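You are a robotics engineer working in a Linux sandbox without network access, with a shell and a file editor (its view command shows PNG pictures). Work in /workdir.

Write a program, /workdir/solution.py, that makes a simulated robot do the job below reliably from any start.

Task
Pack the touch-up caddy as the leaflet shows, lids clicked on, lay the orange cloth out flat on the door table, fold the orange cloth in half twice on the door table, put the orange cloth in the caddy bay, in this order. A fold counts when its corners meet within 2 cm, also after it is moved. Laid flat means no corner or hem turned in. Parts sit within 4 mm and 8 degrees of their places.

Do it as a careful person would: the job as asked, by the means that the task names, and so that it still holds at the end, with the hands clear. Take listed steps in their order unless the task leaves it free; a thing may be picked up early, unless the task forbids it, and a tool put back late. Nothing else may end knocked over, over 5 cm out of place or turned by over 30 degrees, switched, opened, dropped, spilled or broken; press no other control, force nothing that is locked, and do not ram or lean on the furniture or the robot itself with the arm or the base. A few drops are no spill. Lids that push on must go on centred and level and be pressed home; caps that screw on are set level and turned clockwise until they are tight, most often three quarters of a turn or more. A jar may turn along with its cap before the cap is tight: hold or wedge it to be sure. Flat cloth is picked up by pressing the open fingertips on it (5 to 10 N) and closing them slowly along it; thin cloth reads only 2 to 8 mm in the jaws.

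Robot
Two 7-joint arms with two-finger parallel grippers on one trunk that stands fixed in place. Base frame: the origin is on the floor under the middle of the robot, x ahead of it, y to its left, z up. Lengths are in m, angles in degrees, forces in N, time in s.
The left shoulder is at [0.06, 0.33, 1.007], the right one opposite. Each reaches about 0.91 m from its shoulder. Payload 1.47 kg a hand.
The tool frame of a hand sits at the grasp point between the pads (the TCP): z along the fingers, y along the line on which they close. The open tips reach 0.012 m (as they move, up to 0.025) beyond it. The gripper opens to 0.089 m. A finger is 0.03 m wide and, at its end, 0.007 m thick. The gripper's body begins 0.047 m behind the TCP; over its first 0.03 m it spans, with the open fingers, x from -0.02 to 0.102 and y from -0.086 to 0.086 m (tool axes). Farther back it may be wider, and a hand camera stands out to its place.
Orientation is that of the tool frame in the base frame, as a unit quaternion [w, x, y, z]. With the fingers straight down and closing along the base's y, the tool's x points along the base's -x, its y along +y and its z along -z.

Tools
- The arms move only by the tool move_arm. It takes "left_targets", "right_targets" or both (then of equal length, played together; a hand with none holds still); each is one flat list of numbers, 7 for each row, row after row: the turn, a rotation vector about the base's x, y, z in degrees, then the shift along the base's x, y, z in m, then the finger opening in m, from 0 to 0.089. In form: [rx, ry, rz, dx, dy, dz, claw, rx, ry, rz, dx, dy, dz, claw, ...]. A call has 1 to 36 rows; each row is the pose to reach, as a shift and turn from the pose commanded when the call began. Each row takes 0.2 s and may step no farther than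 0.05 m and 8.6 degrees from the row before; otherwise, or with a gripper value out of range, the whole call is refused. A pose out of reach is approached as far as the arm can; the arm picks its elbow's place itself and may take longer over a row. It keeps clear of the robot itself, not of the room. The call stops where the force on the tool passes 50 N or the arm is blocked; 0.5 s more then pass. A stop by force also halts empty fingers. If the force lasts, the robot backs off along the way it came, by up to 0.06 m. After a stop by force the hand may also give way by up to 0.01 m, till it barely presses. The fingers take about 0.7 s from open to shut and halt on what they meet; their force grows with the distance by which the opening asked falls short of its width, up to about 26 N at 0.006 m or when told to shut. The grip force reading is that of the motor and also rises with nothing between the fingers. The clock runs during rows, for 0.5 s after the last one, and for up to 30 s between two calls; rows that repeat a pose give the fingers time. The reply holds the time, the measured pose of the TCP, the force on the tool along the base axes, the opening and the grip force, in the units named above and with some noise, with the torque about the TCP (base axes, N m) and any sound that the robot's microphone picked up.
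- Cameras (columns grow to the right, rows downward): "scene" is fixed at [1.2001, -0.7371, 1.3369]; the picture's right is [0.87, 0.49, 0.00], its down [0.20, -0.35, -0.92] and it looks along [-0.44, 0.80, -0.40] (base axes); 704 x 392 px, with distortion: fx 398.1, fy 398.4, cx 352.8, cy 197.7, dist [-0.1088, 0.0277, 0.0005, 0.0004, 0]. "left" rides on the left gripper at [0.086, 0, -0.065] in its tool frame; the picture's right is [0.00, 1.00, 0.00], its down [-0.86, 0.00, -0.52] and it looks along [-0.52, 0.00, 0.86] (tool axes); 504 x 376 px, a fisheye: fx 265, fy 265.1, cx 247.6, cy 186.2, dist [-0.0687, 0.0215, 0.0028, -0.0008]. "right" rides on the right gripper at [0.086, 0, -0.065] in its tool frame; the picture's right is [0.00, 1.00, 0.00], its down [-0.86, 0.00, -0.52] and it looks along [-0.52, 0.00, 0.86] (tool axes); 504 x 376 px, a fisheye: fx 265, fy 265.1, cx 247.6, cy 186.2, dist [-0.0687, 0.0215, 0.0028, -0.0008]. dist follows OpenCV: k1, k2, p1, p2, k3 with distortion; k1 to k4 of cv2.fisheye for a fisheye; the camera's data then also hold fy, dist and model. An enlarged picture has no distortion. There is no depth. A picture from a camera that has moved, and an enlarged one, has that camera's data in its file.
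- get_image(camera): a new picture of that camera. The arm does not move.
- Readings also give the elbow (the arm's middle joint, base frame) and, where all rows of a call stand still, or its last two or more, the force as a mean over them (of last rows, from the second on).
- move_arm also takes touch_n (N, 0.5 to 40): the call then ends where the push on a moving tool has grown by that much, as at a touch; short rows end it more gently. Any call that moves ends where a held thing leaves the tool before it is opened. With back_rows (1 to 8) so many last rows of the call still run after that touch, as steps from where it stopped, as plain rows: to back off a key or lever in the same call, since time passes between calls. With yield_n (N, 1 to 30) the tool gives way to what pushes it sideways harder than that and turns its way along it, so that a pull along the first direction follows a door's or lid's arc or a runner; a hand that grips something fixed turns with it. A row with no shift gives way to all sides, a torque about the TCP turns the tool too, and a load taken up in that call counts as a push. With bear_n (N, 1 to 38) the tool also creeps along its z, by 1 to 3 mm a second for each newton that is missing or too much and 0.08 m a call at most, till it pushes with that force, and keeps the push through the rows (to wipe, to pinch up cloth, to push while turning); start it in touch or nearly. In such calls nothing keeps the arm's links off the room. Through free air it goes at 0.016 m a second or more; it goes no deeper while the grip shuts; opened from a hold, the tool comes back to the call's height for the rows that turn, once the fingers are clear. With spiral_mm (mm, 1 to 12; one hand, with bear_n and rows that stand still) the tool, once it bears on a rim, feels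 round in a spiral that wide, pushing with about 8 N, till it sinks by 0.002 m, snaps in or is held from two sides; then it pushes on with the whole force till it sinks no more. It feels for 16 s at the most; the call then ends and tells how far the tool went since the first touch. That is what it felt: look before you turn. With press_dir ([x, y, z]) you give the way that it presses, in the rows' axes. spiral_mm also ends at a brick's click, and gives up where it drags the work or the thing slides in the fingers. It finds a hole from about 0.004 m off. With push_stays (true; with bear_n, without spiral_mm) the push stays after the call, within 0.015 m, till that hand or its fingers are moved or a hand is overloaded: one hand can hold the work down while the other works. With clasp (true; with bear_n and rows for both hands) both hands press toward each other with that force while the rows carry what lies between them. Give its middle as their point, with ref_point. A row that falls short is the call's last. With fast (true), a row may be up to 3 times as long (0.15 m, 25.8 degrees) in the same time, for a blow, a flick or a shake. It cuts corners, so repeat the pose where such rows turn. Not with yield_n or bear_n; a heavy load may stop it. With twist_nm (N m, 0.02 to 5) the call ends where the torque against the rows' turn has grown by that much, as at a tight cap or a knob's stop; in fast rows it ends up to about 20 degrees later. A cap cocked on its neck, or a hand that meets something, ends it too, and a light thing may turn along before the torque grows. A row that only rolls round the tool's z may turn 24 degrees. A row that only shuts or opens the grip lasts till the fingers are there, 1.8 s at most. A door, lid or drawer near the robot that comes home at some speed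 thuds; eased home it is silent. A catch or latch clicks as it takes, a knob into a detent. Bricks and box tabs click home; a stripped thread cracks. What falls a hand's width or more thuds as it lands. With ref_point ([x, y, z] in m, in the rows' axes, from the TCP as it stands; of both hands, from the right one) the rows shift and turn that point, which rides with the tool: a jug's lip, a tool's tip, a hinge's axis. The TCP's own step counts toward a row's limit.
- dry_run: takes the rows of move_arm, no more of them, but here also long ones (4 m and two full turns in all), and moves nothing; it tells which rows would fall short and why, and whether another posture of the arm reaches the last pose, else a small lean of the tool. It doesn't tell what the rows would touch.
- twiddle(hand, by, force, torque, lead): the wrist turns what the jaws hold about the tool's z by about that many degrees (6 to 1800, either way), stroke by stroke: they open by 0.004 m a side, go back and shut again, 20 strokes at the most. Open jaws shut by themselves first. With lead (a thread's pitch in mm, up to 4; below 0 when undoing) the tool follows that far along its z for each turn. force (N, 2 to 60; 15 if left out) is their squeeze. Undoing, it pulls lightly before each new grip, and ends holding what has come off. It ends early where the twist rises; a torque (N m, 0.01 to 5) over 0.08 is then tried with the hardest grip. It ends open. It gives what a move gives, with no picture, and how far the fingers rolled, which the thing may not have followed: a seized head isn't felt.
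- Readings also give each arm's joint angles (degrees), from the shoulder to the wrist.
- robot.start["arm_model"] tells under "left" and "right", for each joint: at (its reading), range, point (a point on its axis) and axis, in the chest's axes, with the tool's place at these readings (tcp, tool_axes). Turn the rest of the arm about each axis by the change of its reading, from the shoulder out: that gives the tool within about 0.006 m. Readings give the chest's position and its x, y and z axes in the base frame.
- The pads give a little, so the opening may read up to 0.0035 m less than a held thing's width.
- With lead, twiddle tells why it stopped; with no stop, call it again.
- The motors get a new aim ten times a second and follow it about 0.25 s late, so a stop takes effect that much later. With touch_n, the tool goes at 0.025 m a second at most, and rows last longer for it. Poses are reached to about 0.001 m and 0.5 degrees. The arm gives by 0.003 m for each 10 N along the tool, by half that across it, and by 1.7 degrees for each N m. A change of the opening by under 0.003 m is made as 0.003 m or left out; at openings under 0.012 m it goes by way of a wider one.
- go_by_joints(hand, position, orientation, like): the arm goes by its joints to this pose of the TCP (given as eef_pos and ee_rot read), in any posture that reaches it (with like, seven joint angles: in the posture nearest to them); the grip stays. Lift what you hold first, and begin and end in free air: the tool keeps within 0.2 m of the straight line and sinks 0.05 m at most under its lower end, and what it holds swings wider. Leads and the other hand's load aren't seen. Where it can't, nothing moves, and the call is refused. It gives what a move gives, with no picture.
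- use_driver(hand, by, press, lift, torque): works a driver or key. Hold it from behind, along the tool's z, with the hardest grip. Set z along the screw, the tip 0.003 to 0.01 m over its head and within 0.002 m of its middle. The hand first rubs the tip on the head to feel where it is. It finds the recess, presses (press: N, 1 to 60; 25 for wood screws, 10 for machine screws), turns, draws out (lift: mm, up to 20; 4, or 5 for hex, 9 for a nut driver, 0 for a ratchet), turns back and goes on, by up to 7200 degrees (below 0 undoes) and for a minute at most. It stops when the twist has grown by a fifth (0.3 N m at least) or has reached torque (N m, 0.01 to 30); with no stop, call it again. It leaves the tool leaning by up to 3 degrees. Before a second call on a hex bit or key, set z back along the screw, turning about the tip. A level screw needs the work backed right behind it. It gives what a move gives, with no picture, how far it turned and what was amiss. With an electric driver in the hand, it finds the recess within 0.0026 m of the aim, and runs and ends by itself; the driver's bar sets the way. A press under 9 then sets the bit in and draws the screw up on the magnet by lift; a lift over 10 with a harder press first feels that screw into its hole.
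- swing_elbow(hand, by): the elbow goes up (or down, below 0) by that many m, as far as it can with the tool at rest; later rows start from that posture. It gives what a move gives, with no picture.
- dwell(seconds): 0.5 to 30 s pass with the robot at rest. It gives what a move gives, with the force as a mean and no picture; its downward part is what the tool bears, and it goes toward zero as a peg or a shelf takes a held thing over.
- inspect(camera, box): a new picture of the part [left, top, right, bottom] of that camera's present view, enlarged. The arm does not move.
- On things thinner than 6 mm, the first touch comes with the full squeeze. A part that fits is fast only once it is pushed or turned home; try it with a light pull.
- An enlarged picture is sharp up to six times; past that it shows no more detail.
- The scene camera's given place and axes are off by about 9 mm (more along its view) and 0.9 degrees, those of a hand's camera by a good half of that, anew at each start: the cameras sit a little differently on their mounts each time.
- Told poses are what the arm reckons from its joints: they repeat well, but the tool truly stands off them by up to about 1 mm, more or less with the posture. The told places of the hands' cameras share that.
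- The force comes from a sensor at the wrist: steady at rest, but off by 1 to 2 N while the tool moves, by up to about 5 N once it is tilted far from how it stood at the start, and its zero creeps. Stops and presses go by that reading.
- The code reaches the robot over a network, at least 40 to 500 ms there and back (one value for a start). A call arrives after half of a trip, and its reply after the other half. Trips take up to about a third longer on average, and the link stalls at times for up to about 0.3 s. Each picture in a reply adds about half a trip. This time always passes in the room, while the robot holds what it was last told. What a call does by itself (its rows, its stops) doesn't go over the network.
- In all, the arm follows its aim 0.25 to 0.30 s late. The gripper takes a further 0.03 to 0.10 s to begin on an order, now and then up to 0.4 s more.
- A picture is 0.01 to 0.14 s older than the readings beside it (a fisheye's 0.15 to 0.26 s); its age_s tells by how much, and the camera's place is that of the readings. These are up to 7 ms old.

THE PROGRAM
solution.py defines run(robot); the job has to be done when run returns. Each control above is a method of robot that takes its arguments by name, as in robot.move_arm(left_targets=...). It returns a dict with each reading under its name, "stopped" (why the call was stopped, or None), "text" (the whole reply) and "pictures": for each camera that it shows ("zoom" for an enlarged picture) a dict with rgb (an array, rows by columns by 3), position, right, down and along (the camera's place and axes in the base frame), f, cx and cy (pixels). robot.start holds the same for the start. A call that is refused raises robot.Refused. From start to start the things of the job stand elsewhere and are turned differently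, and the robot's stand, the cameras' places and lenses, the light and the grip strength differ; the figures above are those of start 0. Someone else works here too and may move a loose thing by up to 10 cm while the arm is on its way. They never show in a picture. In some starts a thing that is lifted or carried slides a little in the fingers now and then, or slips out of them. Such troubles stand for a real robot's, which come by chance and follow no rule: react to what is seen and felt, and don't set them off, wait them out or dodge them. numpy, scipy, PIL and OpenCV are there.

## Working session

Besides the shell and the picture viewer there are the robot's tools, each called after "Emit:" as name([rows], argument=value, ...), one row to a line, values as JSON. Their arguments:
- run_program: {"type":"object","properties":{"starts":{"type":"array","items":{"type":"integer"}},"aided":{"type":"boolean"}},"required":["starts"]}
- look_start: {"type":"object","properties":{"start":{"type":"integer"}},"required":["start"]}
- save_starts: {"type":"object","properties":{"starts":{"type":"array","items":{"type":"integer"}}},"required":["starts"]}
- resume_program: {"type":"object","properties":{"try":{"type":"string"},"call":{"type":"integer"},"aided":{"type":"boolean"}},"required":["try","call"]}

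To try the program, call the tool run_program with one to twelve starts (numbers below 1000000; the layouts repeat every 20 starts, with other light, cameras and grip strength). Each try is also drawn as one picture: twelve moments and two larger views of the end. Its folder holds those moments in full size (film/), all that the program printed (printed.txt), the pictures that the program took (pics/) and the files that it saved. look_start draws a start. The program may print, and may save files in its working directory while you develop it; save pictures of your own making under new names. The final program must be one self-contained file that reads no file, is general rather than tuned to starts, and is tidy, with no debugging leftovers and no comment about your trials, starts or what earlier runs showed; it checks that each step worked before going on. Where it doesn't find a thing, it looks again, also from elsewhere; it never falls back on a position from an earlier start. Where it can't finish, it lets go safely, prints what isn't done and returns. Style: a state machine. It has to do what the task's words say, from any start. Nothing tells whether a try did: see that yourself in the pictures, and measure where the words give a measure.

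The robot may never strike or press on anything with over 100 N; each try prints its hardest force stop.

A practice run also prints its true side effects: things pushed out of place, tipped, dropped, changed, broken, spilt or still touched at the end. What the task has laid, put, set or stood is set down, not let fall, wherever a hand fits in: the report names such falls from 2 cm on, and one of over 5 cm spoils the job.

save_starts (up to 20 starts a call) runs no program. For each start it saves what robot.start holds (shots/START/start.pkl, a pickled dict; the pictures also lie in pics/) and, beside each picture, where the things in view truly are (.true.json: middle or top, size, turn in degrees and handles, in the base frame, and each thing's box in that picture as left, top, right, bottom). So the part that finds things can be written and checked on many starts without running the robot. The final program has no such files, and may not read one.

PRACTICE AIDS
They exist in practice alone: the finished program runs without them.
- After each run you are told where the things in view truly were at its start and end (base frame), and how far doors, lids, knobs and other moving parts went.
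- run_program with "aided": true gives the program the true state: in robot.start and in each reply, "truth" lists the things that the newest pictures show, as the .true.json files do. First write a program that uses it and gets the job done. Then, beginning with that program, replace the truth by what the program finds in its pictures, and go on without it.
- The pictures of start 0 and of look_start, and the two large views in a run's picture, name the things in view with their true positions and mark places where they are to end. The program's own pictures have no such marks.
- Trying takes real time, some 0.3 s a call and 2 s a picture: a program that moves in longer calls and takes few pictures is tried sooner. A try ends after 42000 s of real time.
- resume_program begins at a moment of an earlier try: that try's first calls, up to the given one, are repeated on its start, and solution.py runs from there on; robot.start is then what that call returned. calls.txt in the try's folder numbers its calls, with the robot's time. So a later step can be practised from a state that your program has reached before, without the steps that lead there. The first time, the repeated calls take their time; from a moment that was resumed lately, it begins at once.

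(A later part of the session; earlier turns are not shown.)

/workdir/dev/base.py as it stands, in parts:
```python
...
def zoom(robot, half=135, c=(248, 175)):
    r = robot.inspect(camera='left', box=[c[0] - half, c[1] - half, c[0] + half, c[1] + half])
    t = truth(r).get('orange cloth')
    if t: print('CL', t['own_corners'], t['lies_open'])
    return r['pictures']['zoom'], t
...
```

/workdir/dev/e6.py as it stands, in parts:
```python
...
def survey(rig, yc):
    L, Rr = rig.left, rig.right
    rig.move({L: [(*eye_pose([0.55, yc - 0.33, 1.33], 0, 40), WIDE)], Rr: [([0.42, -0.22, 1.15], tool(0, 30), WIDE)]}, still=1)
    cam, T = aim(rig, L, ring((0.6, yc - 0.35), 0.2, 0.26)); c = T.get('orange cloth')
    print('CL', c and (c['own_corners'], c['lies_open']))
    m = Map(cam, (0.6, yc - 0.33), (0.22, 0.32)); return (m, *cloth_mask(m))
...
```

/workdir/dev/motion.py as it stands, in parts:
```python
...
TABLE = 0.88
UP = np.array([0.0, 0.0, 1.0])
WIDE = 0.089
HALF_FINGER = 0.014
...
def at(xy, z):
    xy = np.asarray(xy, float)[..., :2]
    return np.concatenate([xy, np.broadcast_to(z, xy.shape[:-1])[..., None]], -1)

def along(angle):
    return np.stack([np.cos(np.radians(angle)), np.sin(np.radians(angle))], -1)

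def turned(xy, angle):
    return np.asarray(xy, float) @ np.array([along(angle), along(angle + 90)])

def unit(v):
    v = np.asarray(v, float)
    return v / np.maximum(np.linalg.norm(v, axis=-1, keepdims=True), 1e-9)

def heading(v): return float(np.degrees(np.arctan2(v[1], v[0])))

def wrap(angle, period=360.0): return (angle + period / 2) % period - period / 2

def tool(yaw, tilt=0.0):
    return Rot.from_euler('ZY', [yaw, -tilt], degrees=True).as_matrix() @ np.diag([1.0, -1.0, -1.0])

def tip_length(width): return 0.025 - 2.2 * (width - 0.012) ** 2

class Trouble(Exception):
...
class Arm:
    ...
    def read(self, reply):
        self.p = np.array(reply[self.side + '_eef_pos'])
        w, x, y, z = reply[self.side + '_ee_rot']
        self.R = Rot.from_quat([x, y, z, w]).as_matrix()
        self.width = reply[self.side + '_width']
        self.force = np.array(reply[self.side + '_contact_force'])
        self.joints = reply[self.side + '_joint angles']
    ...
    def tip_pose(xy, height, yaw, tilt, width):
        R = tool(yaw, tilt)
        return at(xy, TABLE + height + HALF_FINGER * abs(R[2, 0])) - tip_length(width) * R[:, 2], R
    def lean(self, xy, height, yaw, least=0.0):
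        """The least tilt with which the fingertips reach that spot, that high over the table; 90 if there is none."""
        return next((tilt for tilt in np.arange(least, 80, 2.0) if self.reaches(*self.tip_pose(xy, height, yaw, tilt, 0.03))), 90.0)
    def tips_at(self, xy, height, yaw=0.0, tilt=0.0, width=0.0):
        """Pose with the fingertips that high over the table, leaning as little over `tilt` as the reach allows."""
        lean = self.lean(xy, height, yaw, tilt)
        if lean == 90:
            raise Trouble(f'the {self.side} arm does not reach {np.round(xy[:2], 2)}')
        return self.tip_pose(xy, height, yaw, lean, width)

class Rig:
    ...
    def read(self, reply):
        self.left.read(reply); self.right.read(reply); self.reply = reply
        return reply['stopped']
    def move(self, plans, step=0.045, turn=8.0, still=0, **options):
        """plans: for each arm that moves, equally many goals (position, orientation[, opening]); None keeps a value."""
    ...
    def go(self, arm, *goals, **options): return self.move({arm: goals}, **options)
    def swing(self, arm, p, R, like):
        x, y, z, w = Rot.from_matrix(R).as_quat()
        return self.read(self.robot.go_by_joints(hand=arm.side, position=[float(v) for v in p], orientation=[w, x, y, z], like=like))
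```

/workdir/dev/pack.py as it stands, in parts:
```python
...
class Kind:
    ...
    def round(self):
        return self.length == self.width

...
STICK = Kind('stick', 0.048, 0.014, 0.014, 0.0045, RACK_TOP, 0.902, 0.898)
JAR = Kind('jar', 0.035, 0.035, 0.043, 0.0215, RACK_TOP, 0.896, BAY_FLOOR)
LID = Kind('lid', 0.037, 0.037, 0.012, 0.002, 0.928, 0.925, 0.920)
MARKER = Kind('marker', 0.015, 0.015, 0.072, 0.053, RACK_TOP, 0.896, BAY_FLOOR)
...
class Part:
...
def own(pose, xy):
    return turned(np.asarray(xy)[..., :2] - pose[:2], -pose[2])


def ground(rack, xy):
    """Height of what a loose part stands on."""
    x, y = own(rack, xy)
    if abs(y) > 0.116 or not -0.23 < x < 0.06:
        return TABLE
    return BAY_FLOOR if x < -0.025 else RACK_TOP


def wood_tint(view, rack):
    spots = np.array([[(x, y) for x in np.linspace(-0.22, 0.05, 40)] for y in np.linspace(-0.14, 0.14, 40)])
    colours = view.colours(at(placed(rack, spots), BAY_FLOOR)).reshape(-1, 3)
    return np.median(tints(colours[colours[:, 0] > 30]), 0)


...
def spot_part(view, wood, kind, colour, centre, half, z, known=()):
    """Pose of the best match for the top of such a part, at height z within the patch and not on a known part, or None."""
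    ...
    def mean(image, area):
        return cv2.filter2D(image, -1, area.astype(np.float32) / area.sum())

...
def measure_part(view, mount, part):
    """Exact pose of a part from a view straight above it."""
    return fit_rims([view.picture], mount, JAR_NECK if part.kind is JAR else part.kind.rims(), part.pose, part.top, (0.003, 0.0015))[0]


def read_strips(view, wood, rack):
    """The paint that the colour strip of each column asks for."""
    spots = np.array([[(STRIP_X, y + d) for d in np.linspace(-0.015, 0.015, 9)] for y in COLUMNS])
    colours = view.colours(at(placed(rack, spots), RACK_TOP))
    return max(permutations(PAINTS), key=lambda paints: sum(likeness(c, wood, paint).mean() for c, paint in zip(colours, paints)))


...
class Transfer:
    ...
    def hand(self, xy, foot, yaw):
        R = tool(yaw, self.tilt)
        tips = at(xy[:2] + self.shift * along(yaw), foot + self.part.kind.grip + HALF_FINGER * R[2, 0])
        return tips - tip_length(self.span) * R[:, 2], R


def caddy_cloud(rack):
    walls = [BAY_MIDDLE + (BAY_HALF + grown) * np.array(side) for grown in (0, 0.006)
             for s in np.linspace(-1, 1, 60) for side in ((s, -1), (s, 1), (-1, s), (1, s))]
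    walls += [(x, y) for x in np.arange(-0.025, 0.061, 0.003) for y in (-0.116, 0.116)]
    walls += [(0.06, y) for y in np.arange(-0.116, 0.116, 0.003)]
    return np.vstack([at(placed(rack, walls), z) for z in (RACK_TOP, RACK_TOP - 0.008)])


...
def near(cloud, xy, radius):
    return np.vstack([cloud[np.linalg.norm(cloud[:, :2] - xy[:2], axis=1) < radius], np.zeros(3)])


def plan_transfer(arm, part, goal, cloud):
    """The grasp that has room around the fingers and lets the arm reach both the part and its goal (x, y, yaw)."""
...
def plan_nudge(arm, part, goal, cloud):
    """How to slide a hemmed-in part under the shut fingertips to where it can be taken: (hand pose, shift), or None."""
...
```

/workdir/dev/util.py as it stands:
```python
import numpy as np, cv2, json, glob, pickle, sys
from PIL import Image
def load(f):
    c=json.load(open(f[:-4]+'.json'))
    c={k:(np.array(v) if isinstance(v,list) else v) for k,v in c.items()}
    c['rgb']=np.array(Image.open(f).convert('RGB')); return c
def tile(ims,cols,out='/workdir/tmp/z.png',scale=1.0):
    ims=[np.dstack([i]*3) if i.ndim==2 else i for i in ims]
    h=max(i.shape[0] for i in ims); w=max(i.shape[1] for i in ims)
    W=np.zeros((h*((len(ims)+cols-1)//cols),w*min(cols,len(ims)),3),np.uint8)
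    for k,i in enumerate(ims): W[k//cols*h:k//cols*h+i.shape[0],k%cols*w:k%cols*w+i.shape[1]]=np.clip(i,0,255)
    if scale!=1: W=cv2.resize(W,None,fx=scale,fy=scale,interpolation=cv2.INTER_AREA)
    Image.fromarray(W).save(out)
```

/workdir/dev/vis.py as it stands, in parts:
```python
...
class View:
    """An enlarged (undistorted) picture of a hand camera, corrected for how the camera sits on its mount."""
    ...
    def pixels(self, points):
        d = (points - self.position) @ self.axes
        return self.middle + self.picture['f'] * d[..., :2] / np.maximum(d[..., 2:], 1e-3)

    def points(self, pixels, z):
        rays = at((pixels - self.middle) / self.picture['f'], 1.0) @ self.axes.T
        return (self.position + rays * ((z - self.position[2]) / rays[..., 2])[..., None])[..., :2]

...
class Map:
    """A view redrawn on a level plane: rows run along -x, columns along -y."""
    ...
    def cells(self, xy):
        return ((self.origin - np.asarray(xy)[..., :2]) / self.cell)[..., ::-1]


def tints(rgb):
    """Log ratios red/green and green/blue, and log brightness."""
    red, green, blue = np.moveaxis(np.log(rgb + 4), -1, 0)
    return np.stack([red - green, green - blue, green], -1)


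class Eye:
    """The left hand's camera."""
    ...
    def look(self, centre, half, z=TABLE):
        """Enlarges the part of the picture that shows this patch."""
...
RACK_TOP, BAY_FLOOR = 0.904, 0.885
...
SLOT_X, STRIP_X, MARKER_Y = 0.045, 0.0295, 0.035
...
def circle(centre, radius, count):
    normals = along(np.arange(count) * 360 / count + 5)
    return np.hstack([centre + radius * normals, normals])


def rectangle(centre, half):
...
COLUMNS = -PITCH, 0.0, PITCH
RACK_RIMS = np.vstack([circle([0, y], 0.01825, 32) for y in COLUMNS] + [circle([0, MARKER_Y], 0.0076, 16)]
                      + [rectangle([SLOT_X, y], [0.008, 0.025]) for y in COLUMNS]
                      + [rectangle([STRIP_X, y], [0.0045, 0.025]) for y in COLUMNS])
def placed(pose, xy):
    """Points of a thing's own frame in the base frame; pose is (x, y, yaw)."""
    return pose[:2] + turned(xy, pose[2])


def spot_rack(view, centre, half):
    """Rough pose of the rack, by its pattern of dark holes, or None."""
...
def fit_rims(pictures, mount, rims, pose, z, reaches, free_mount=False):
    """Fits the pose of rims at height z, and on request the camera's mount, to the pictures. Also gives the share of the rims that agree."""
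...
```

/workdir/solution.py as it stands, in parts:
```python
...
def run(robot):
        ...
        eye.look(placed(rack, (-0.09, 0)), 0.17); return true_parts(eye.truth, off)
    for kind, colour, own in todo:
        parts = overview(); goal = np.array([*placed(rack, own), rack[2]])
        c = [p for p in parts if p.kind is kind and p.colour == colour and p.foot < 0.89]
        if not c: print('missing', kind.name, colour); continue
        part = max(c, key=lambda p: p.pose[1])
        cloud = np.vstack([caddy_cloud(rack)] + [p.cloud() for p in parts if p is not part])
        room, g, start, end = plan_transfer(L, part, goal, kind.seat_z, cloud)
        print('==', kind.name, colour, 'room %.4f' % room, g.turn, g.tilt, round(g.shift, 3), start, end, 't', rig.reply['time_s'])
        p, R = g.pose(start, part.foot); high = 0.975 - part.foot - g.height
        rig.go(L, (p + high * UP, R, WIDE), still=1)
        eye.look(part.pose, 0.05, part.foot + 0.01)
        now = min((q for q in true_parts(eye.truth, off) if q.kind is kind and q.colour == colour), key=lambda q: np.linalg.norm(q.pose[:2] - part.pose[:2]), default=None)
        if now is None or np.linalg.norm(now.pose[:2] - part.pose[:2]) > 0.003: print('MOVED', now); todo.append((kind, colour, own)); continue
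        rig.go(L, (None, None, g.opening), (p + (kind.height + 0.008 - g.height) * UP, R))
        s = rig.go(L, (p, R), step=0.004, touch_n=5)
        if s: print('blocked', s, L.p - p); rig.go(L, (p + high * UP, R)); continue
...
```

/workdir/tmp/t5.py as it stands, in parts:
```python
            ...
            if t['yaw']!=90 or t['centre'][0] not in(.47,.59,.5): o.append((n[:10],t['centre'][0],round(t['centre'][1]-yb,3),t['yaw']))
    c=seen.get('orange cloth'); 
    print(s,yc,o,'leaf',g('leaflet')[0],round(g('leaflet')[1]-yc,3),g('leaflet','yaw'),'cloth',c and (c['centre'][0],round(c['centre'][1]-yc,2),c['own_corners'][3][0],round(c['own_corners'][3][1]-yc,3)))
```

```bash
cd /workdir; cat > dev/job_pack.py <<'E'


# ---------------------------------------------------------------- the job, as states that each return the next one

@dataclass(eq=False)
class Seat:
    kind: Kind
    colour: str
    spot: np.ndarray   # in the rack's frame
    tries: int = 0
    filled: bool = False


class Packing:
    """The states that find the caddy and pack it."""

    PECKS = np.vstack([np.zeros((1, 2)), 0.0008 * along([90, 270, 0, 180]), 0.0014 * along([45, 225, 135, 315])])

    def __init__(self, rig, eye):
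        self.rig, self.eye, self.arm = rig, eye, rig.left
        self.rack = self.wood = self.seat = self.way = self.held = None
        self.seats, self.loose = [], []
        self.vain_looks = 0

    def goal(self, seat):
        return np.array([*placed(self.rack, seat.spot), self.rack[2]])

    def seated(self):
        return [Part(s.kind, s.colour, self.goal(s), s.kind.home) for s in self.seats if s.filled]

    def obstacles(self, but=None):
        return np.vstack([caddy_cloud(self.rack)] + [part.cloud() for part in self.seated() + self.loose if part is not but])

    def look_down(self, xy, half, z, yaw=10.0):
        """A close view from straight above a spot."""
        self.rig.go(self.arm, (at(self.arm.p, max(self.arm.p[2], 1.0)), None), (*self.eye.pose(at(xy, 1.11), yaw, 28), 0.07), still=1)
        return self.eye.look(xy, half, z)

    def refit_rack(self, view, reaches):
        rack, _, agreeing = fit_rims([view.picture], self.eye.mount, RACK_RIMS, self.rack, RACK_TOP, reaches)
        print('   rack', (rack - self.rack) * [1e3, 1e3, 1], round(agreeing, 2))
        if agreeing > 0.4:
            self.rack = rack
        return agreeing > 0.4

    def find_caddy(self):
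        for y in (0.6, 0.35, 0.75, 0.1):
            self.rig.go(self.arm, self.eye.pose([0.55, y, 1.33], 0, 28), still=1)
            view = self.eye.look((0.62, y), (0.2, 0.3))
            self.rack = spot_rack(view, (0.62, y), (0.22, 0.35))
            if self.rack is not None and self.calibrate(view):
                return self.survey_parts
        raise Trouble('the caddy was not found')

    def calibrate(self, far_view):
        """Finds the camera's mount and the rack's pose from views at several turns, and lists the seats."""
        pictures = [far_view.picture]
        for y, yaw in ((0.06, 0), (0.0, 75), (0.0, -40), (-0.06, 0)):
            self.rig.go(self.arm, self.eye.pose(at(placed(self.rack, (0.02, y)), 1.11), self.rack[2] + yaw, 25), still=2)
            pictures.append(self.eye.look(placed(self.rack, (0.018, 0)), (0.05, 0.12), RACK_TOP).picture)
        rack, mount, agreeing = fit_rims(pictures, np.zeros(6), RACK_RIMS, self.rack, RACK_TOP, (0.008, 0.005, 0.003, 0.0015, 0.001), True)
        print('rack', rack, mount, agreeing)
        if agreeing < 0.7:
            return False
        self.rack, self.eye.mount = rack, mount
        view = View(far_view.picture, mount)
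        self.wood = wood_tint(view, rack)
        columns = list(zip(read_strips(view, self.wood, rack), COLUMNS))
        self.seats = ([Seat(STICK, paint, np.array([SLOT_X, y])) for paint, y in columns] + [Seat(JAR, paint, np.array([0, y])) for paint, y in columns]
                      + [Seat(LID, 'black', np.array([0, y])) for y in COLUMNS] + [Seat(MARKER, 'walnut', np.array([0, MARKER_Y]))])
        return True

    def survey_parts(self):
        """Lists the loose parts in and around the caddy; each look that misses a part is made from another side."""
        side = (0.0, 0.12, -0.12)[self.vain_looks % 3]
        middle = placed(self.rack, (-0.09, side))
        self.rig.go(self.arm, (at(self.arm.p, max(self.arm.p[2], 1.02)), None), (*self.eye.pose(at(middle - (0.02, 0), 1.29), 0, 25), WIDE), still=1)
        view = self.eye.look(middle, 0.2)
        rough = spot_rack(view, middle, 0.25) if not self.refit_rack(view, (0.003, 0.0015)) else None
        if rough is not None:
            self.rack = rough
            self.refit_rack(view, (0.004, 0.002))
        marks = [Part(STICK, '', at(placed(self.rack, (STRIP_X, y)), self.rack[2]), RACK_TOP - STICK.height) for y in COLUMNS]
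        marks += [Part(MARKER, '', at(placed(self.rack, (0, MARKER_Y)), 0), RACK_TOP - MARKER.height)] + self.seated()
        self.loose = []
        for seat in sorted((s for s in self.seats if not s.filled), key=lambda s: -s.kind.width):
            z = BAY_FLOOR + seat.kind.height
            pose = spot_part(view, self.wood, seat.kind, seat.colour, middle, 0.2, z, marks + self.loose)
            if pose is not None:
                foot = ground(self.rack, pose)
                pose[:2] = view.points(view.pixels(at(pose, z)), foot + seat.kind.height)
                self.loose.append(Part(seat.kind, seat.colour, pose, foot))
        print('loose', [(p.kind.name, p.colour, np.round(p.pose, 3).tolist()) for p in self.loose])
        self.seat = None
        return self.check_rack

    def check_rack(self):
        """Measures the rack from close by, and sees whether the part just let go sits in its seat."""
        seat = self.seat
        view = self.look_down(self.goal(seat) if seat else placed(self.rack, (0.02, 0)), (0.07, 0.19), RACK_TOP)
        steady = self.refit_rack(view, (0.002, 0.001))
        if seat:
            top = seat.kind.home + seat.kind.height
            view = self.eye.look(self.goal(seat), 0.045, top)
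            pose = spot_part(view, self.wood, seat.kind, seat.colour, self.goal(seat), 0.006, top)
            if pose is not None:
                pose = measure_part(view, self.eye.mount, Part(seat.kind, seat.colour, pose, seat.kind.home))
                print('   seated', (own(self.rack, pose) - seat.spot) * 1e3, wrap(pose[2] - self.rack[2], 180))
                straight = seat.kind.round or abs(wrap(pose[2] - self.rack[2], 180)) < 4
                seat.filled = straight and np.linalg.norm(own(self.rack, pose) - seat.spot) < 0.002
            if not (seat.filled and steady):
                return self.survey_parts
            if seat.kind is JAR:
                lid = next(s for s in self.seats if s.kind is LID and abs(s.spot[1] - seat.spot[1]) < 0.01)
                lid.spot = own(self.rack, pose)
        return self.choose_part

    def choose_part(self):
        """Of the leaflet's present step, takes the part that is easiest to get at."""
        waiting = [s for s in self.seats if not s.filled and s.tries < 6]
        if not waiting:
            return None
        step = [s for s in waiting if s.kind is waiting[0].kind]
        choices = [(plan_transfer(self.arm, part, self.goal(seat), self.obstacles(part)), seat)
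                   for seat in step for part in self.loose if part.kind is seat.kind and part.colour == seat.colour]
        if not choices:
            self.vain_looks += 1
            step[0].tries += 2
            return self.survey_parts
        self.way, self.seat = max(choices, key=lambda choice: choice[0].merit)
        self.seat.tries += 1
        return self.take_part

    def take_part(self):
        rig, arm, part = self.rig, self.arm, self.way.part
        print('==', part.kind.name, part.colour, rig.reply['time_s'])
        view = self.look_down(part.pose, 0.05, part.top, self.way.take_yaw)
        pose = spot_part(view, self.wood, part.kind, part.colour, part.pose, 0.008, part.top)
        if pose is None:
            print('   GONE')
            return self.survey_parts
        part.pose = pose
        part.pose = measure_part(view, self.eye.mount, part)
        self.way = way = plan_transfer(arm, part, self.goal(self.seat), self.obstacles(part))
        print('   at', part.pose, 'room %.4f' % way.room, way.turn, way.tilt, round(way.shift, 3), way.take_yaw, true_near(self.eye.truth, part.pose))
        if way.room < 0.001:
            return self.nudge_part
        p, R = way.hand(part.pose, part.foot, way.take_yaw)
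        over = p + (part.kind.height - part.kind.grip + 0.008) * UP
        rig.go(arm, (at(p, max(over[2], 0.995)), R, way.opening), (over, R))
        blocked = rig.go(arm, (p, R), step=0.005, touch_n=4) or arm.p[2] > p[2] + 0.002
        if not blocked:
            rig.go(arm, (None, None, way.span - 0.008))
        print('   held', blocked, arm.width, (arm.p - p) * 1e3, arm.force)
        if blocked or abs(arm.width - way.span) > 0.002:
            rig.go(arm, (None, None, way.opening), (arm.p + 0.03 * UP, None))
            return self.survey_parts
        self.held = (at(part.pose, part.foot) - arm.p) @ arm.R * (1, 0, 1), arm.R
        return self.seat_part

    def holding(self, xy, z, yaw):
        """Hand pose that has the held part's foot there."""
        foot, taken = self.held
        R = Rot.from_euler('z', yaw - 90 - heading(taken[:, 1]), degrees=True).as_matrix() @ taken
        return at(xy, z) - R @ foot, R

    def foot(self):
        return self.arm.p + self.arm.R @ self.held[0]

    def carry(self, xy, z, yaw):
        """Takes the held part to just over a spot, no higher than the things on the way ask for. False if it was lost."""
        start, cloud = self.foot(), self.obstacles(self.way.part)
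        passed = np.vstack([near(cloud, spot, 0.05) for spot in np.linspace(start[:2], xy[:2], 10)])
        high = max(passed[:, 2].max(), z, start[2]) + 0.011
        stopped = self.rig.go(self.arm, (self.arm.p + (high - start[2]) * UP, None), self.holding(xy, high, yaw), self.holding(xy, z + 0.011, yaw), step=0.035)
        if stopped: print('   CARRY', stopped, self.arm.width)
        return not stopped and abs(self.arm.width - self.way.span) < 0.002

    def seat_part(self):
        """Lowers the part into its seat; where it lands on the rim, it is lifted and tried a little aside."""
        rig, arm, kind, goal = self.rig, self.arm, self.seat.kind, self.goal(self.seat)
        if not self.carry(goal, kind.mouth, self.way.leave_yaw):
            return self.put_back
        bottom = kind.mouth - 0.004 if kind is STICK else kind.home
        for peck in self.PECKS:
            aim = goal[:2] + turned(peck, goal[2])
            e0 = self.foot() - at(aim, kind.mouth)
            rig.go(arm, (arm.p + at(aim, kind.mouth + 0.002) - self.foot(), None), step=0.005, touch_n=3)
            e1 = self.foot() - at(aim, kind.mouth)
            rig.go(arm, (arm.p + at(aim, bottom) - self.foot(), None), step=0.004, touch_n=3)
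            print('   peck', peck * 1e3, e0 * 1e3, e1 * 1e3, (self.foot() - at(aim, kind.mouth)) * 1e3, arm.width, heard(rig))
            if abs(arm.width - self.way.span) > 0.002:
                break
            if self.foot()[2] < kind.entered:
                self.loose.remove(self.way.part)
                return self.press_lid if kind is LID else self.let_go
            rig.go(arm, (arm.p + 0.002 * UP, None))
        return self.put_back

    def press_lid(self):
        rig, arm = self.rig, self.arm
        rig.go(arm, (None, None), still=3, bear_n=36, press_dir=[0, 0, -1])
        print('   press', (self.foot()[2] - LID.mouth) * 1e3, arm.force, rig.reply.get('left_mean force'), heard(rig))
        clicked = 'click' in rig.reply['text']
        rig.go(arm, (None, None, self.way.opening), (None, None), (arm.p + 0.025 * UP, None))
        if not clicked:
            tilt, yaw = self.way.tilt, self.way.leave_yaw
            p, R = arm.tip_pose(self.goal(self.seat)[:2] + min(0.002 * tilt, HALF_FINGER) * along(yaw), LID.home + LID.height - TABLE, yaw, tilt, 0.012)
            rig.go(arm, (p + 0.015 * UP, R, 0.012), (p + 0.006 * UP, R))
            rig.go(arm, (p - 0.009 * UP, R), step=0.002, still=1)
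            print('   thumb', (arm.p - p) * 1e3, arm.force, heard(rig))
            rig.go(arm, (arm.p + 0.03 * UP, None))
        return self.check_rack

    def let_go(self):
        self.rig.go(self.arm, (None, None, self.way.opening), (None, None), (self.arm.p + 0.03 * UP, None))
        return self.check_rack

    def put_back(self):
        """Sets a part that would not go in down where it came from, so that it can be taken afresh."""
        rig, arm, part = self.rig, self.arm, self.way.part
        print('   PUT BACK', arm.width)
        if arm.width > self.way.span - 0.005 and self.carry(part.pose, part.foot, self.way.take_yaw):
            rig.go(arm, (arm.p - 0.016 * UP, None), step=0.004, touch_n=3)
        rig.go(arm, (None, None, self.way.opening), (None, None), (arm.p + 0.03 * UP, None))
        return self.survey_parts

    def nudge_part(self):
        """Slides a part that the fingers cannot get around into the open."""
        rig, arm, part = self.rig, self.arm, self.way.part
        nudge = plan_nudge(arm, part, self.goal(self.seat), self.obstacles(part))
        if nudge:
            (p, R), shift = nudge
            rig.go(arm, (at(p, 0.995), R, 0), (p + 0.012 * UP, R))
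            rig.go(arm, (p - 0.003 * UP, R), step=0.004, touch_n=2)
            print('   nudge', shift, (arm.p - p) * 1e3, arm.force)
            rig.go(arm, (arm.p + shift, None), step=0.005, bear_n=2.5, press_dir=[0, 0, -1])
            print('   nudged', (arm.p - p) * 1e3, arm.force)
            rig.go(arm, (arm.p + 0.03 * UP, None))
        return self.survey_parts
E
cat > dev/cloth.py <<'E'


# ---------------------------------------------------------------- the cloth as it is seen

SIDE = 0.28


def cross(a, b):
    return a[..., 0] * b[..., 1] - a[..., 1] * b[..., 0]


@dataclass
class Tip:
    index: int          # on the rim
    xy: np.ndarray
    inward: np.ndarray
    angle: float


class Outline:
    """The cloth's silhouette on the table: its rim, anticlockwise in steps of a millimetre, and the tips that stand out of it."""

    def __init__(self, plan, wood):
        tint = tints(cv2.GaussianBlur(plan.rgb, (0, 0), 0.8)) - wood
        self.plan, self.tint = plan, tint
        orange = plan.seen & (tint[..., 0] > 0.18) & (tint[..., 2] > -1.2) & (plan.grid[..., 0] < 1.0)
        orange = cv2.morphologyEx(orange.astype(np.uint8), cv2.MORPH_CLOSE, np.ones((3, 3), np.uint8))
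        contour = max(cv2.findContours(orange, cv2.RETR_EXTERNAL, cv2.CHAIN_APPROX_NONE)[0], key=cv2.contourArea, default=np.zeros((1, 1, 2), np.int32))
        self.mask = cv2.drawContours(np.zeros_like(orange), [contour], 0, 1, -1) > 0
        self.area = self.mask.sum() * plan.cell ** 2
        if self.area < 0.004:
            return
        self.middle = plan.grid[self.mask].mean(0)
        rim = gaussian_filter1d(plan.xy(contour[:, 0]), 1.0, axis=0, mode='wrap')
        rim = rim if cross(rim, np.roll(rim, -1, 0)).sum() > 0 else rim[::-1]
        rim = np.vstack([rim, rim[:1]])
        run = np.r_[0, np.cumsum(np.linalg.norm(np.diff(rim, axis=0), axis=1))]
        self.rim = np.stack([np.interp(np.arange(0, run[-1], 0.001), run, axis) for axis in rim.T], 1)
        self.tips = self.find_tips()

    def find_tips(self):
        def corner(span):
            back, ahead = (unit(np.roll(self.rim, k, 0) - self.rim) for k in (span, -span))
            return np.degrees(np.arctan2(cross(ahead, back), (ahead * back).sum(1))) % 360, unit(ahead + back)

        (wide, inward), (close, _) = corner(25), corner(8)
        angles, tips = (wide + close) / 2, []
        while angles.min() < 140:
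            i = angles.argmin()
            tips.append(Tip(i, self.rim[i], inward[i], angles[i]))
            angles[np.arange(i - 20, i + 21) % len(angles)] = 180
        return tips

    def stretch(self, a, b):
        """The rim from one tip on to another."""
        return np.roll(self.rim, -a.index, 0)[:(b.index - a.index) % len(self.rim) + 1]

    def box(self):
        """Corners of the smallest rectangle around the cloth, anticlockwise."""
        corners = cv2.boxPoints(cv2.minAreaRect(self.rim.astype(np.float32))).astype(float)
        return corners if cross(corners[1] - corners[0], corners[2] - corners[1]) > 0 else corners[::-1]

    def gaps(self):
        """How far the cloth stays from each corner of that rectangle."""
        return np.linalg.norm(self.box()[:, None] - self.rim, axis=2).min(1)
E
cat > dev/dbg.py <<'E'

import builtins, json
np.set_printoptions(precision=3, suppress=True, linewidth=200)
def print(*a):
    with open('log.txt', 'a') as f: builtins.print(*a, file=f)
def tru(things):
    d = {}
    for t in things or []: d.setdefault(t['name'], t)
    return d
def true_near(things, xy):
    c = [t for t in things or [] if 'centre' in t and 'yaw' in t]
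    t = min(c, key=lambda t: np.linalg.norm(np.array(t['centre'][:2]) - xy[:2]), default=None)
    return t and (t['centre'], t['yaw'], t.get('tilt'))
def heard(rig):
    return [l for l in rig.reply['text'].split('\n') if not l.startswith(('left', 'right', 'time', 'chest'))][:3]
def true_parts(things, off):
    out = []
    for t in things:
        for k in (STICK, LID, JAR, MARKER):
            if t['name'].endswith(k.name):
                out.append(Part(k, t['name'].split()[0], np.array([t['centre'][0] + off[0], t['centre'][1] + off[1], t['yaw'] - 90]), t['foot_top_z'][0])); break
    return out
LAY = {0: (0.491, .071), 1: (0.534, .081), 2: (0.51, .027), 3: (0.47, .07), 4: (0.508, .084), 5: (0.492, .083), 6: (0.498, .08), 7: (0.487, .085), 8: (0.488, .073), 9: (0.537, -.015),
       10: (0.485, .072), 11: (0.538, -.017), 12: (0.543, .023), 13: (0.485, .074), 14: (0.547, .077), 15: (0.478, .086), 16: (0.51, .081), 17: (0.47, .0701), 18: (0.502, .077), 19: (0.517, .083)}
def layout(robot):
    T = tru(robot.start['truth']); c = np.array(T['leaflet']['centre'][:2]); k = min(LAY, key=lambda k: np.linalg.norm(c - LAY[k]))
    if k in (3, 17): k = 3 if T['orange cloth']['centre'][1] > 0.4 else 17
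    return k
def begin(robot):
    rig = Rig(robot); L, Rr = rig.left, rig.right; eye = Eye(rig)
    rig.move({L: [([*L.p[:2], 1.25], None)] * 2, Rr: [([0.3, Rr.p[1], 1.22], None), ([0.3, -0.2, 1.25], None)]})
    rig.swing(Rr, [0.38, -0.25, 1.2], tool(0, 30), [10, -30, 0, 100, 0, 70, 10])
    rig.swing(L, *eye.pose([0.55, 0.6, 1.33], 0, 28), [-30, 0, 0, 80, 15, 60, -35])
    return rig, eye
E
cat > dev/e8.py <<'E'

class Lab:
    def __init__(s, robot, rig, eye, pk, k):
        s.robot, s.rig, s.eye, s.pk, s.k = robot, rig, eye, pk, k; s.L, s.R = rig.left, rig.right; s.n = 0
        s.lf = tru(robot.start['truth'])['leaflet']; s.wy = s.lf['centre'][1] + 0.035
    def see(s, centre, half, tag):
        view = s.eye.look(centre, half); o = Outline(Map(view, centre, np.add(half, 0.02)), s.pk.wood); c = tru(s.eye.truth).get('orange cloth')
        print('SEE', s.n, tag, 't', s.rig.reply['time_s'], 'area %.2f' % (o.area / SIDE ** 2), c and (c['lies_open'], c['own_corners']))
        im = np.clip(o.plan.rgb, 0, 255).astype(np.uint8)[..., ::-1].copy()
        for t in o.tips: cv2.putText(im, '%d' % t.angle, tuple(o.plan.cells(t.xy).astype(int).tolist()), 0, 0.45, (255, 255, 255))
        for q in (c['own_corners'] if c else []): cv2.circle(im, tuple(o.plan.cells(q).astype(int).tolist()), 3, (255, 0, 0), -1)
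        cv2.imwrite('see%02d.png' % s.n, im); s.n += 1; s.true = c
        return o
    def survey(s, tag):
        s.rig.move({s.L: [(*s.eye.pose([0.52, s.wy, 1.36], 0, 26), WIDE)], s.R: [([0.42, s.wy - 0.4, 1.17], tool(0, 30), WIDE)]}, still=1)
        return s.see((0.61, s.wy), (0.21, 0.26), tag)
    def pinch(s, spots, w=0.04, n=8, press=0.0015):
        rig = s.rig; spots = {a: (xy, yaw, max(t, a.lean(xy, 0, yaw, t))) for a, (xy, yaw, t) in spots.items()}
        rig.move({a: [(*a.tip_pose(xy, 0.08, yaw, t, w), w), a.tip_pose(xy, 0.006, yaw, t, w)] for a, (xy, yaw, t) in spots.items()}, still=1)
        rig.move({a: [a.tip_pose(xy, -press, yaw, t, w)] for a, (xy, yaw, t) in spots.items()}, still=1)
        f0 = [a.force[2] for a in spots]; e = [(a.p - a.tip_pose(xy, 0, yaw, t, w)[0]) * 1e3 for a, (xy, yaw, t) in spots.items()]
        rig.move({a: [(a.p - a.R[:, 2] * (tip_length(c) - tip_length(w)), None, c) for c in np.linspace(w, 0, n + 1)[1:]] for a in spots}, still=2)
        print('  pinch', [(np.round(xy, 3).tolist(), round(yaw), t) for xy, yaw, t in spots.values()], 'F', f0, [a.force[2] for a in spots], e, 'w', [a.width for a in spots])
    def open_up(s, arms, shift=(0, 0, 0.07)):
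        s.rig.move({a: [(None, None, 0.035), (None, None), (a.p + shift, None)] for a in arms})
    def first(s):
        rig, L, Rr, lf = s.rig, s.L, s.R, s.lf; y = s.pk.rack[1] - 0.31
        rig.go(L, s.eye.pose([0.64, y, 1.3], 0, 30), still=1); o = s.see((0.69, y), (0.2, 0.19), 'heap')
        U = along(lf['yaw'] - 90); V = np.array([-U[1], U[0]]); O = np.array(lf['centre'][:2]); c = []
        for t in o.tips:
            for d in np.arange(0.025, 0.1, 0.005):
                g = t.xy + d * t.inward
                if (g - O) @ U > 0.0965 + 0.055 or (g - O) @ V > 0.21 + 0.075: c.append((t.angle + 1000 * d - 300 * np.linalg.norm(t.xy - o.middle), g)); break
        g = min(c, key=lambda c: c[0])[1]
        s.pinch({L: (g, 0, 0)})
        rig.go(L, (L.p + [0.01, 0.02, 0.06], None), L.tips_at((0.6, s.wy + 0.32), 0.4, 0, 20)); print('  w', L.width)
        def hold(O, U, back=0):
            R = tool(heading(U), 60); return np.array([*(O - 0.058 * U - 0.126 * np.array([-U[1], U[0]])), TABLE + 0.06]) - back * R[:, 2], R
        Rr.claw = 0.06
        rig.go(Rr, hold(O, U, 0.13), hold(O, U, 0.04), hold(O, U), still=1); rig.go(Rr, (None, None, 0), still=1); print('  gusset', Rr.width, Rr.joints)
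        print('  ', rig.go(Rr, hold(O + [0.03, 0.015], U), hold(np.array([0.925, O[1] + 0.015]), np.array([1., 0])), step=0.035), Rr.joints)
        rig.go(Rr, (None, None, 0.05), (Rr.p - 0.08 * Rr.R[:, 2], None), ([0.55, s.wy - 0.3, 1.15], tool(0, 30)))
        rig.swing(Rr, [0.42, s.wy - 0.4, 1.17], tool(0, 30), [10, -30, 0, 100, 0, 70, 10]); print('  ', Rr.joints)
        x = 0.59
        rig.go(L, L.tips_at((x, s.wy + 0.32), 0.36, 0, 15), L.tips_at((x, s.wy - 0.08), 0.03), L.tips_at((x, s.wy - 0.17), 0.008), step=0.04)
        s.open_up([L], (0, -0.01, 0.07))
    def pair(s, o):
        best = None
        for a, b in permutations(o.tips, 2):
            rim = o.stretch(a, b); d = np.linalg.norm(a.xy - b.xy); u = unit(b.xy - a.xy); bow = abs(cross(u, rim - a.xy)).max()
            if 0.2 < d < SIDE + 0.025 and len(rim) < 330 and max(a.angle, b.angle) < 115:
                cost = abs(len(rim) / 1000 - SIDE) / 0.02 + bow / 0.015 + sum(max(t.angle - 92, 0) / 10 for t in (a, b)) + 0.8 * abs(u[0])
                if cost < 5 and (best is None or cost < best[0]): best = cost, a, b
        if best:
            _, a, b = best; u = unit(b.xy - a.xy); n = np.array([-u[1], u[0]]); tri = o.area < 0.62 * SIDE ** 2
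            def spot(t, sg):
                inset = 0.026 if (tri and t.angle > 70 and s.k % 2) else 0.016 if t.angle > 70 else 0.022
                return t.xy + sg * inset * u + (0.008 if t.angle > 70 else 0.004) * n
            print('  edge', round(best[0], 1), a.xy, round(a.angle), b.xy, round(b.angle))
            return spot(a, 1), spot(b, -1)
        D = np.linalg.norm(o.rim[::3, None] - o.rim[None, ::3], axis=2); i, j = np.unravel_index(D.argmax(), D.shape); a, b = o.rim[3 * i], o.rim[3 * j]; u = unit(b - a)
        print('  ends', a, b, round(D.max(), 3)); return a + 0.018 * u, b - 0.018 * u
    def hang(s, o, a, b):
        rig, L, Rr = s.rig, s.L, s.R
        if (a - b) @ (0.25, 1) < 0: a, b = b, a
        u = unit(a - b); yaw = heading(u) - 90; side = 1 if (o.middle - a) @ along(yaw) > -0.02 else -1
        def best(arm, xy):
            ys = sorted((y for y in yaw + np.array([0, 15, -15, 30, -30, 45, -45, 60, -60]) if arm.lean(xy, 0, y) <= 30), key=lambda y: abs(y - yaw) + 2 * max(arm.lean(xy, 0, y) - 16, 0))
            return xy, ys[0], 0
        sp = {L: best(L, a), Rr: best(Rr, b)}; s.pinch(sp)
        if min(L.width, Rr.width) < 0.0005: s.open_up([L, Rr]); return
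        D = np.linalg.norm(a - b) - 0.012; x0 = 0.755 if side > 0 else 0.445
        def both(x, h, t): return {L: L.tips_at((x, s.wy + D / 2), h, 0, t), Rr: Rr.tips_at((x, s.wy - D / 2), h, 0, t)}
        H = 0.3 if D < 0.3 else 0.23; g = both(0.68 if side > 0 else 0.52, H, 15)
        if abs(yaw) > 25:
            m = (a + b) / 2; v = along(90 + yaw / 2) * D / 2; mid = {L: L.tips_at(m + v, 0.18, yaw / 2, 10), Rr: Rr.tips_at(m - v, 0.18, yaw / 2, 10)}
            st = rig.move({arm: [(arm.p + 0.04 * UP, None), mid[arm], g[arm]] for arm in g}, still=1)
        else: st = rig.move({arm: [(arm.p + 0.04 * UP, None), g[arm]] for arm in g}, still=1)
        y0 = L.p[1] - Rr.p[1]; e = (0.41 - D) / 2
        st2 = rig.move({L: [(L.p + [0, e, 0], None)], Rr: [(Rr.p - [0, e, 0], None)]}, step=0.02, touch_n=2.5)
        D += L.p[1] - Rr.p[1] - y0 - 0.003; print('  side', side, 'taut', st, bool(st2), round(D, 3), L.width, Rr.width, L.force, Rr.force)
        H = 0.285 if D < 0.3 else 0.22
        if side > 0: gs = [both(0.76, H + 0.01, 30), both(0.76, H + 0.01, 30), both(0.76, H + 0.01, 30), both(0.75, H, 30), both(0.49, 0.02, 15), both(0.455, 0.005, 10)]
        else: gs = [both(0.44, H + 0.01, 10), both(0.44, H + 0.01, 10), both(0.44, H + 0.01, 10), both(0.45, H, 10), both(0.71, 0.02, 10), both(0.745, 0.005, 10)]
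        st = rig.move({arm: [g[arm] for g in gs] for arm in (L, Rr)}, step=0.04)
        print('  laid', st, L.width, Rr.width, L.force, Rr.force)
        s.open_up([L, Rr], (-0.015 * side, 0, 0.07))
    def fold1(s, o):
        rig, L, Rr = s.rig, s.L, s.R; B = o.box(); mids = (B + np.roll(B, -1, 0)) / 2; i = mids[:, 1].argmax(); a, b = mids[i], mids[i - 2]; u = unit(a - b); yaw = heading(u)
        a, b = a - 0.013 * u, b + 0.013 * u
        s.pinch({L: (a, yaw, 0), Rr: (b, yaw, 0)}, w=0.04 if s.k % 2 else 0.05)
        D = np.linalg.norm(a - b) - 0.002; roll = 30 if s.k % 4 < 2 else 0
        def both(x, h, r=0):
            out = {}
            for arm, sg in ((L, 1), (Rr, -1)):
                p, R = arm.tips_at((x, s.wy + sg * D / 2), h, 90, 0); Q = Rot.from_euler('y', -r, degrees=True).as_matrix(); tip = p + 0.025 * R[:, 2]
                out[arm] = tip - 0.025 * (Q @ R)[:, 2], Q @ R
            return out
        x = (a[0] + b[0]) / 2; gs = [both(x, 0.15), both(0.69, 0.15), both(0.69, 0.15), both(0.69, 0.15), both(0.68, 0.135), both(0.54, 0.02, roll), both(0.50, 0.01, roll)]
        rig.move({arm: [(arm.p + 0.03 * UP, None)] + [g[arm] for g in gs[:4]] for arm in (L, Rr)}, step=0.035); s.robot.get_image(camera='scene')
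        st = rig.move({arm: [g[arm] for g in gs[4:]] for arm in (L, Rr)}, step=0.03)
        print('  fold1 roll', roll, st, L.width, Rr.width, L.force, Rr.force)
        rig.move({a: [(a.p + [-0.012, 0, 0], None, 0.012), (a.p + [-0.024, 0, 0], None, 0.024), (a.p + [-0.035, 0, 0.0], None), (a.p + [-0.04, 0, 0.07], None)] for a in (L, Rr)})
    def capture(s, o):
        rig, L = s.rig, s.L; B = o.box(); far = B[np.argsort(B[:, 0])[2:]]; far = far[np.argsort(-far[:, 1])]; u = unit(far[1] - far[0]); n = np.array([u[1], -u[0]])
        tests = [('left corner, across short edge', far[0] + 0.012 * u + 0.014 * n, heading(u) + 90, 0.04, 0.0015),
                 ('right corner, across, hard', far[1] - 0.012 * u + 0.014 * n, heading(u) + 90, 0.04, 0.004),
                 ('middle of open edge, along, hard', far.mean(0) + 0.012 * n, heading(u) + 90, 0.05, 0.004)]
        for name, xy, yaw, w, press in tests:
            print(' ', name); s.pinch({L: (xy, yaw, 0)}, w=w, press=press); p = L.p.copy()
            rig.go(L, (p + at(0.02 * n, 0.05), None), still=1); c = tru(s.robot.get_image(camera='left')['truth']).get('orange cloth'); print('   up', L.width, c and c['own_corners'])
            rig.go(L, (p + 0.004 * UP, None)); s.open_up([L])
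        s.survey('after tests')

def run(robot):
    k = layout(robot); print('layout', k); rig, eye = begin(robot); pk = Packing(rig, eye); state = pk.find_caddy()
    if k in (2, 5, 10, 14):
        while state: state = state()
        print('done', [s.filled for s in pk.seats], rig.reply['time_s']); return
    s = Lab(robot, rig, eye, pk, k); s.first()
    for n in range(5):
        o = s.survey('lay %d' % n); print('  gaps', o.gaps() * 1e3, np.linalg.norm(np.diff(o.box()[:3], axis=0), axis=1))
        if o.area > 0.9 * SIDE ** 2 and o.gaps().max() < 0.035: break
        if n == 4: return
        s.hang(o, *s.pair(o))
    s.fold1(o); o = s.survey('fold1'); s.capture(o)
E
cat dev/motion.py dev/vis.py dev/pack.py dev/job_pack.py dev/cloth.py dev/dbg.py dev/e8.py > solution.py
cat > tmp/t11.py <<'E'
exec(open('dev/util.py').read()); exec(open('solution.py').read()); print=builtins.print
class R: pass
for s in range(20):
    r=R(); th=[]
    for f in sorted(glob.glob(f'shots/{s}/pics/*.true.json')): th+=json.load(open(f))['things']
    r.start={'truth':th}
    if layout(r)!=s: print('bad',s,layout(r))
for s in (3,8,11,17):
    F=sorted(glob.glob(f'runs/010_start{s}/pics/*zoom.png')); v0=View(load(F[0]),np.zeros(6)); wood=wood_tint(v0,spot_rack(v0,(.62,.6),(.22,.35)))
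    for f in F[-2:]:
        v=View(load(f),np.zeros(6)); o=Outline(Map(v,(.6,v.position[1]),(.22,.3)),wood); lab=Lab.__new__(Lab); lab.k=1
        print(s,round(o.area/SIDE**2,2),[round(t.angle) for t in o.tips]); lab.pair(o)
E
python tmp/t11.py
```

```text
3 0.86 [83, 91, 104]
  ends [0.578 0.336] [ 0.555 -0.073] 0.409
3 0.58 [58, 78, 80, 100]
  edge 1.0 [0.382 0.26 ] 80 [ 0.412 -0.021] 78
8 0.34 [87, 89, 92, 106, 113, 115, 129, 136, 139]
  ends [0.489 0.192] [ 0.579 -0.083] 0.289
8 0.53 [64, 96, 120, 125, 126, 130, 132, 139]
  edge 3.8 [ 0.412 -0.026] 64 [0.62  0.063] 96
11 0.77 [99, 99, 108, 139]
  ends [0.578 0.167] [ 0.504 -0.17 ] 0.344
11 0.62 [69, 101, 107, 122, 131, 132]
  ends [0.407 0.188] [ 0.526 -0.154] 0.361
17 0.54 [89, 103, 112, 113, 123, 126, 132]
  ends [0.499 0.304] [ 0.563 -0.069] 0.379
17 0.44 [83, 97, 107, 114, 125, 136]
  edge 3.9 [0.596 0.083] 97 [0.429 0.314] 107
```

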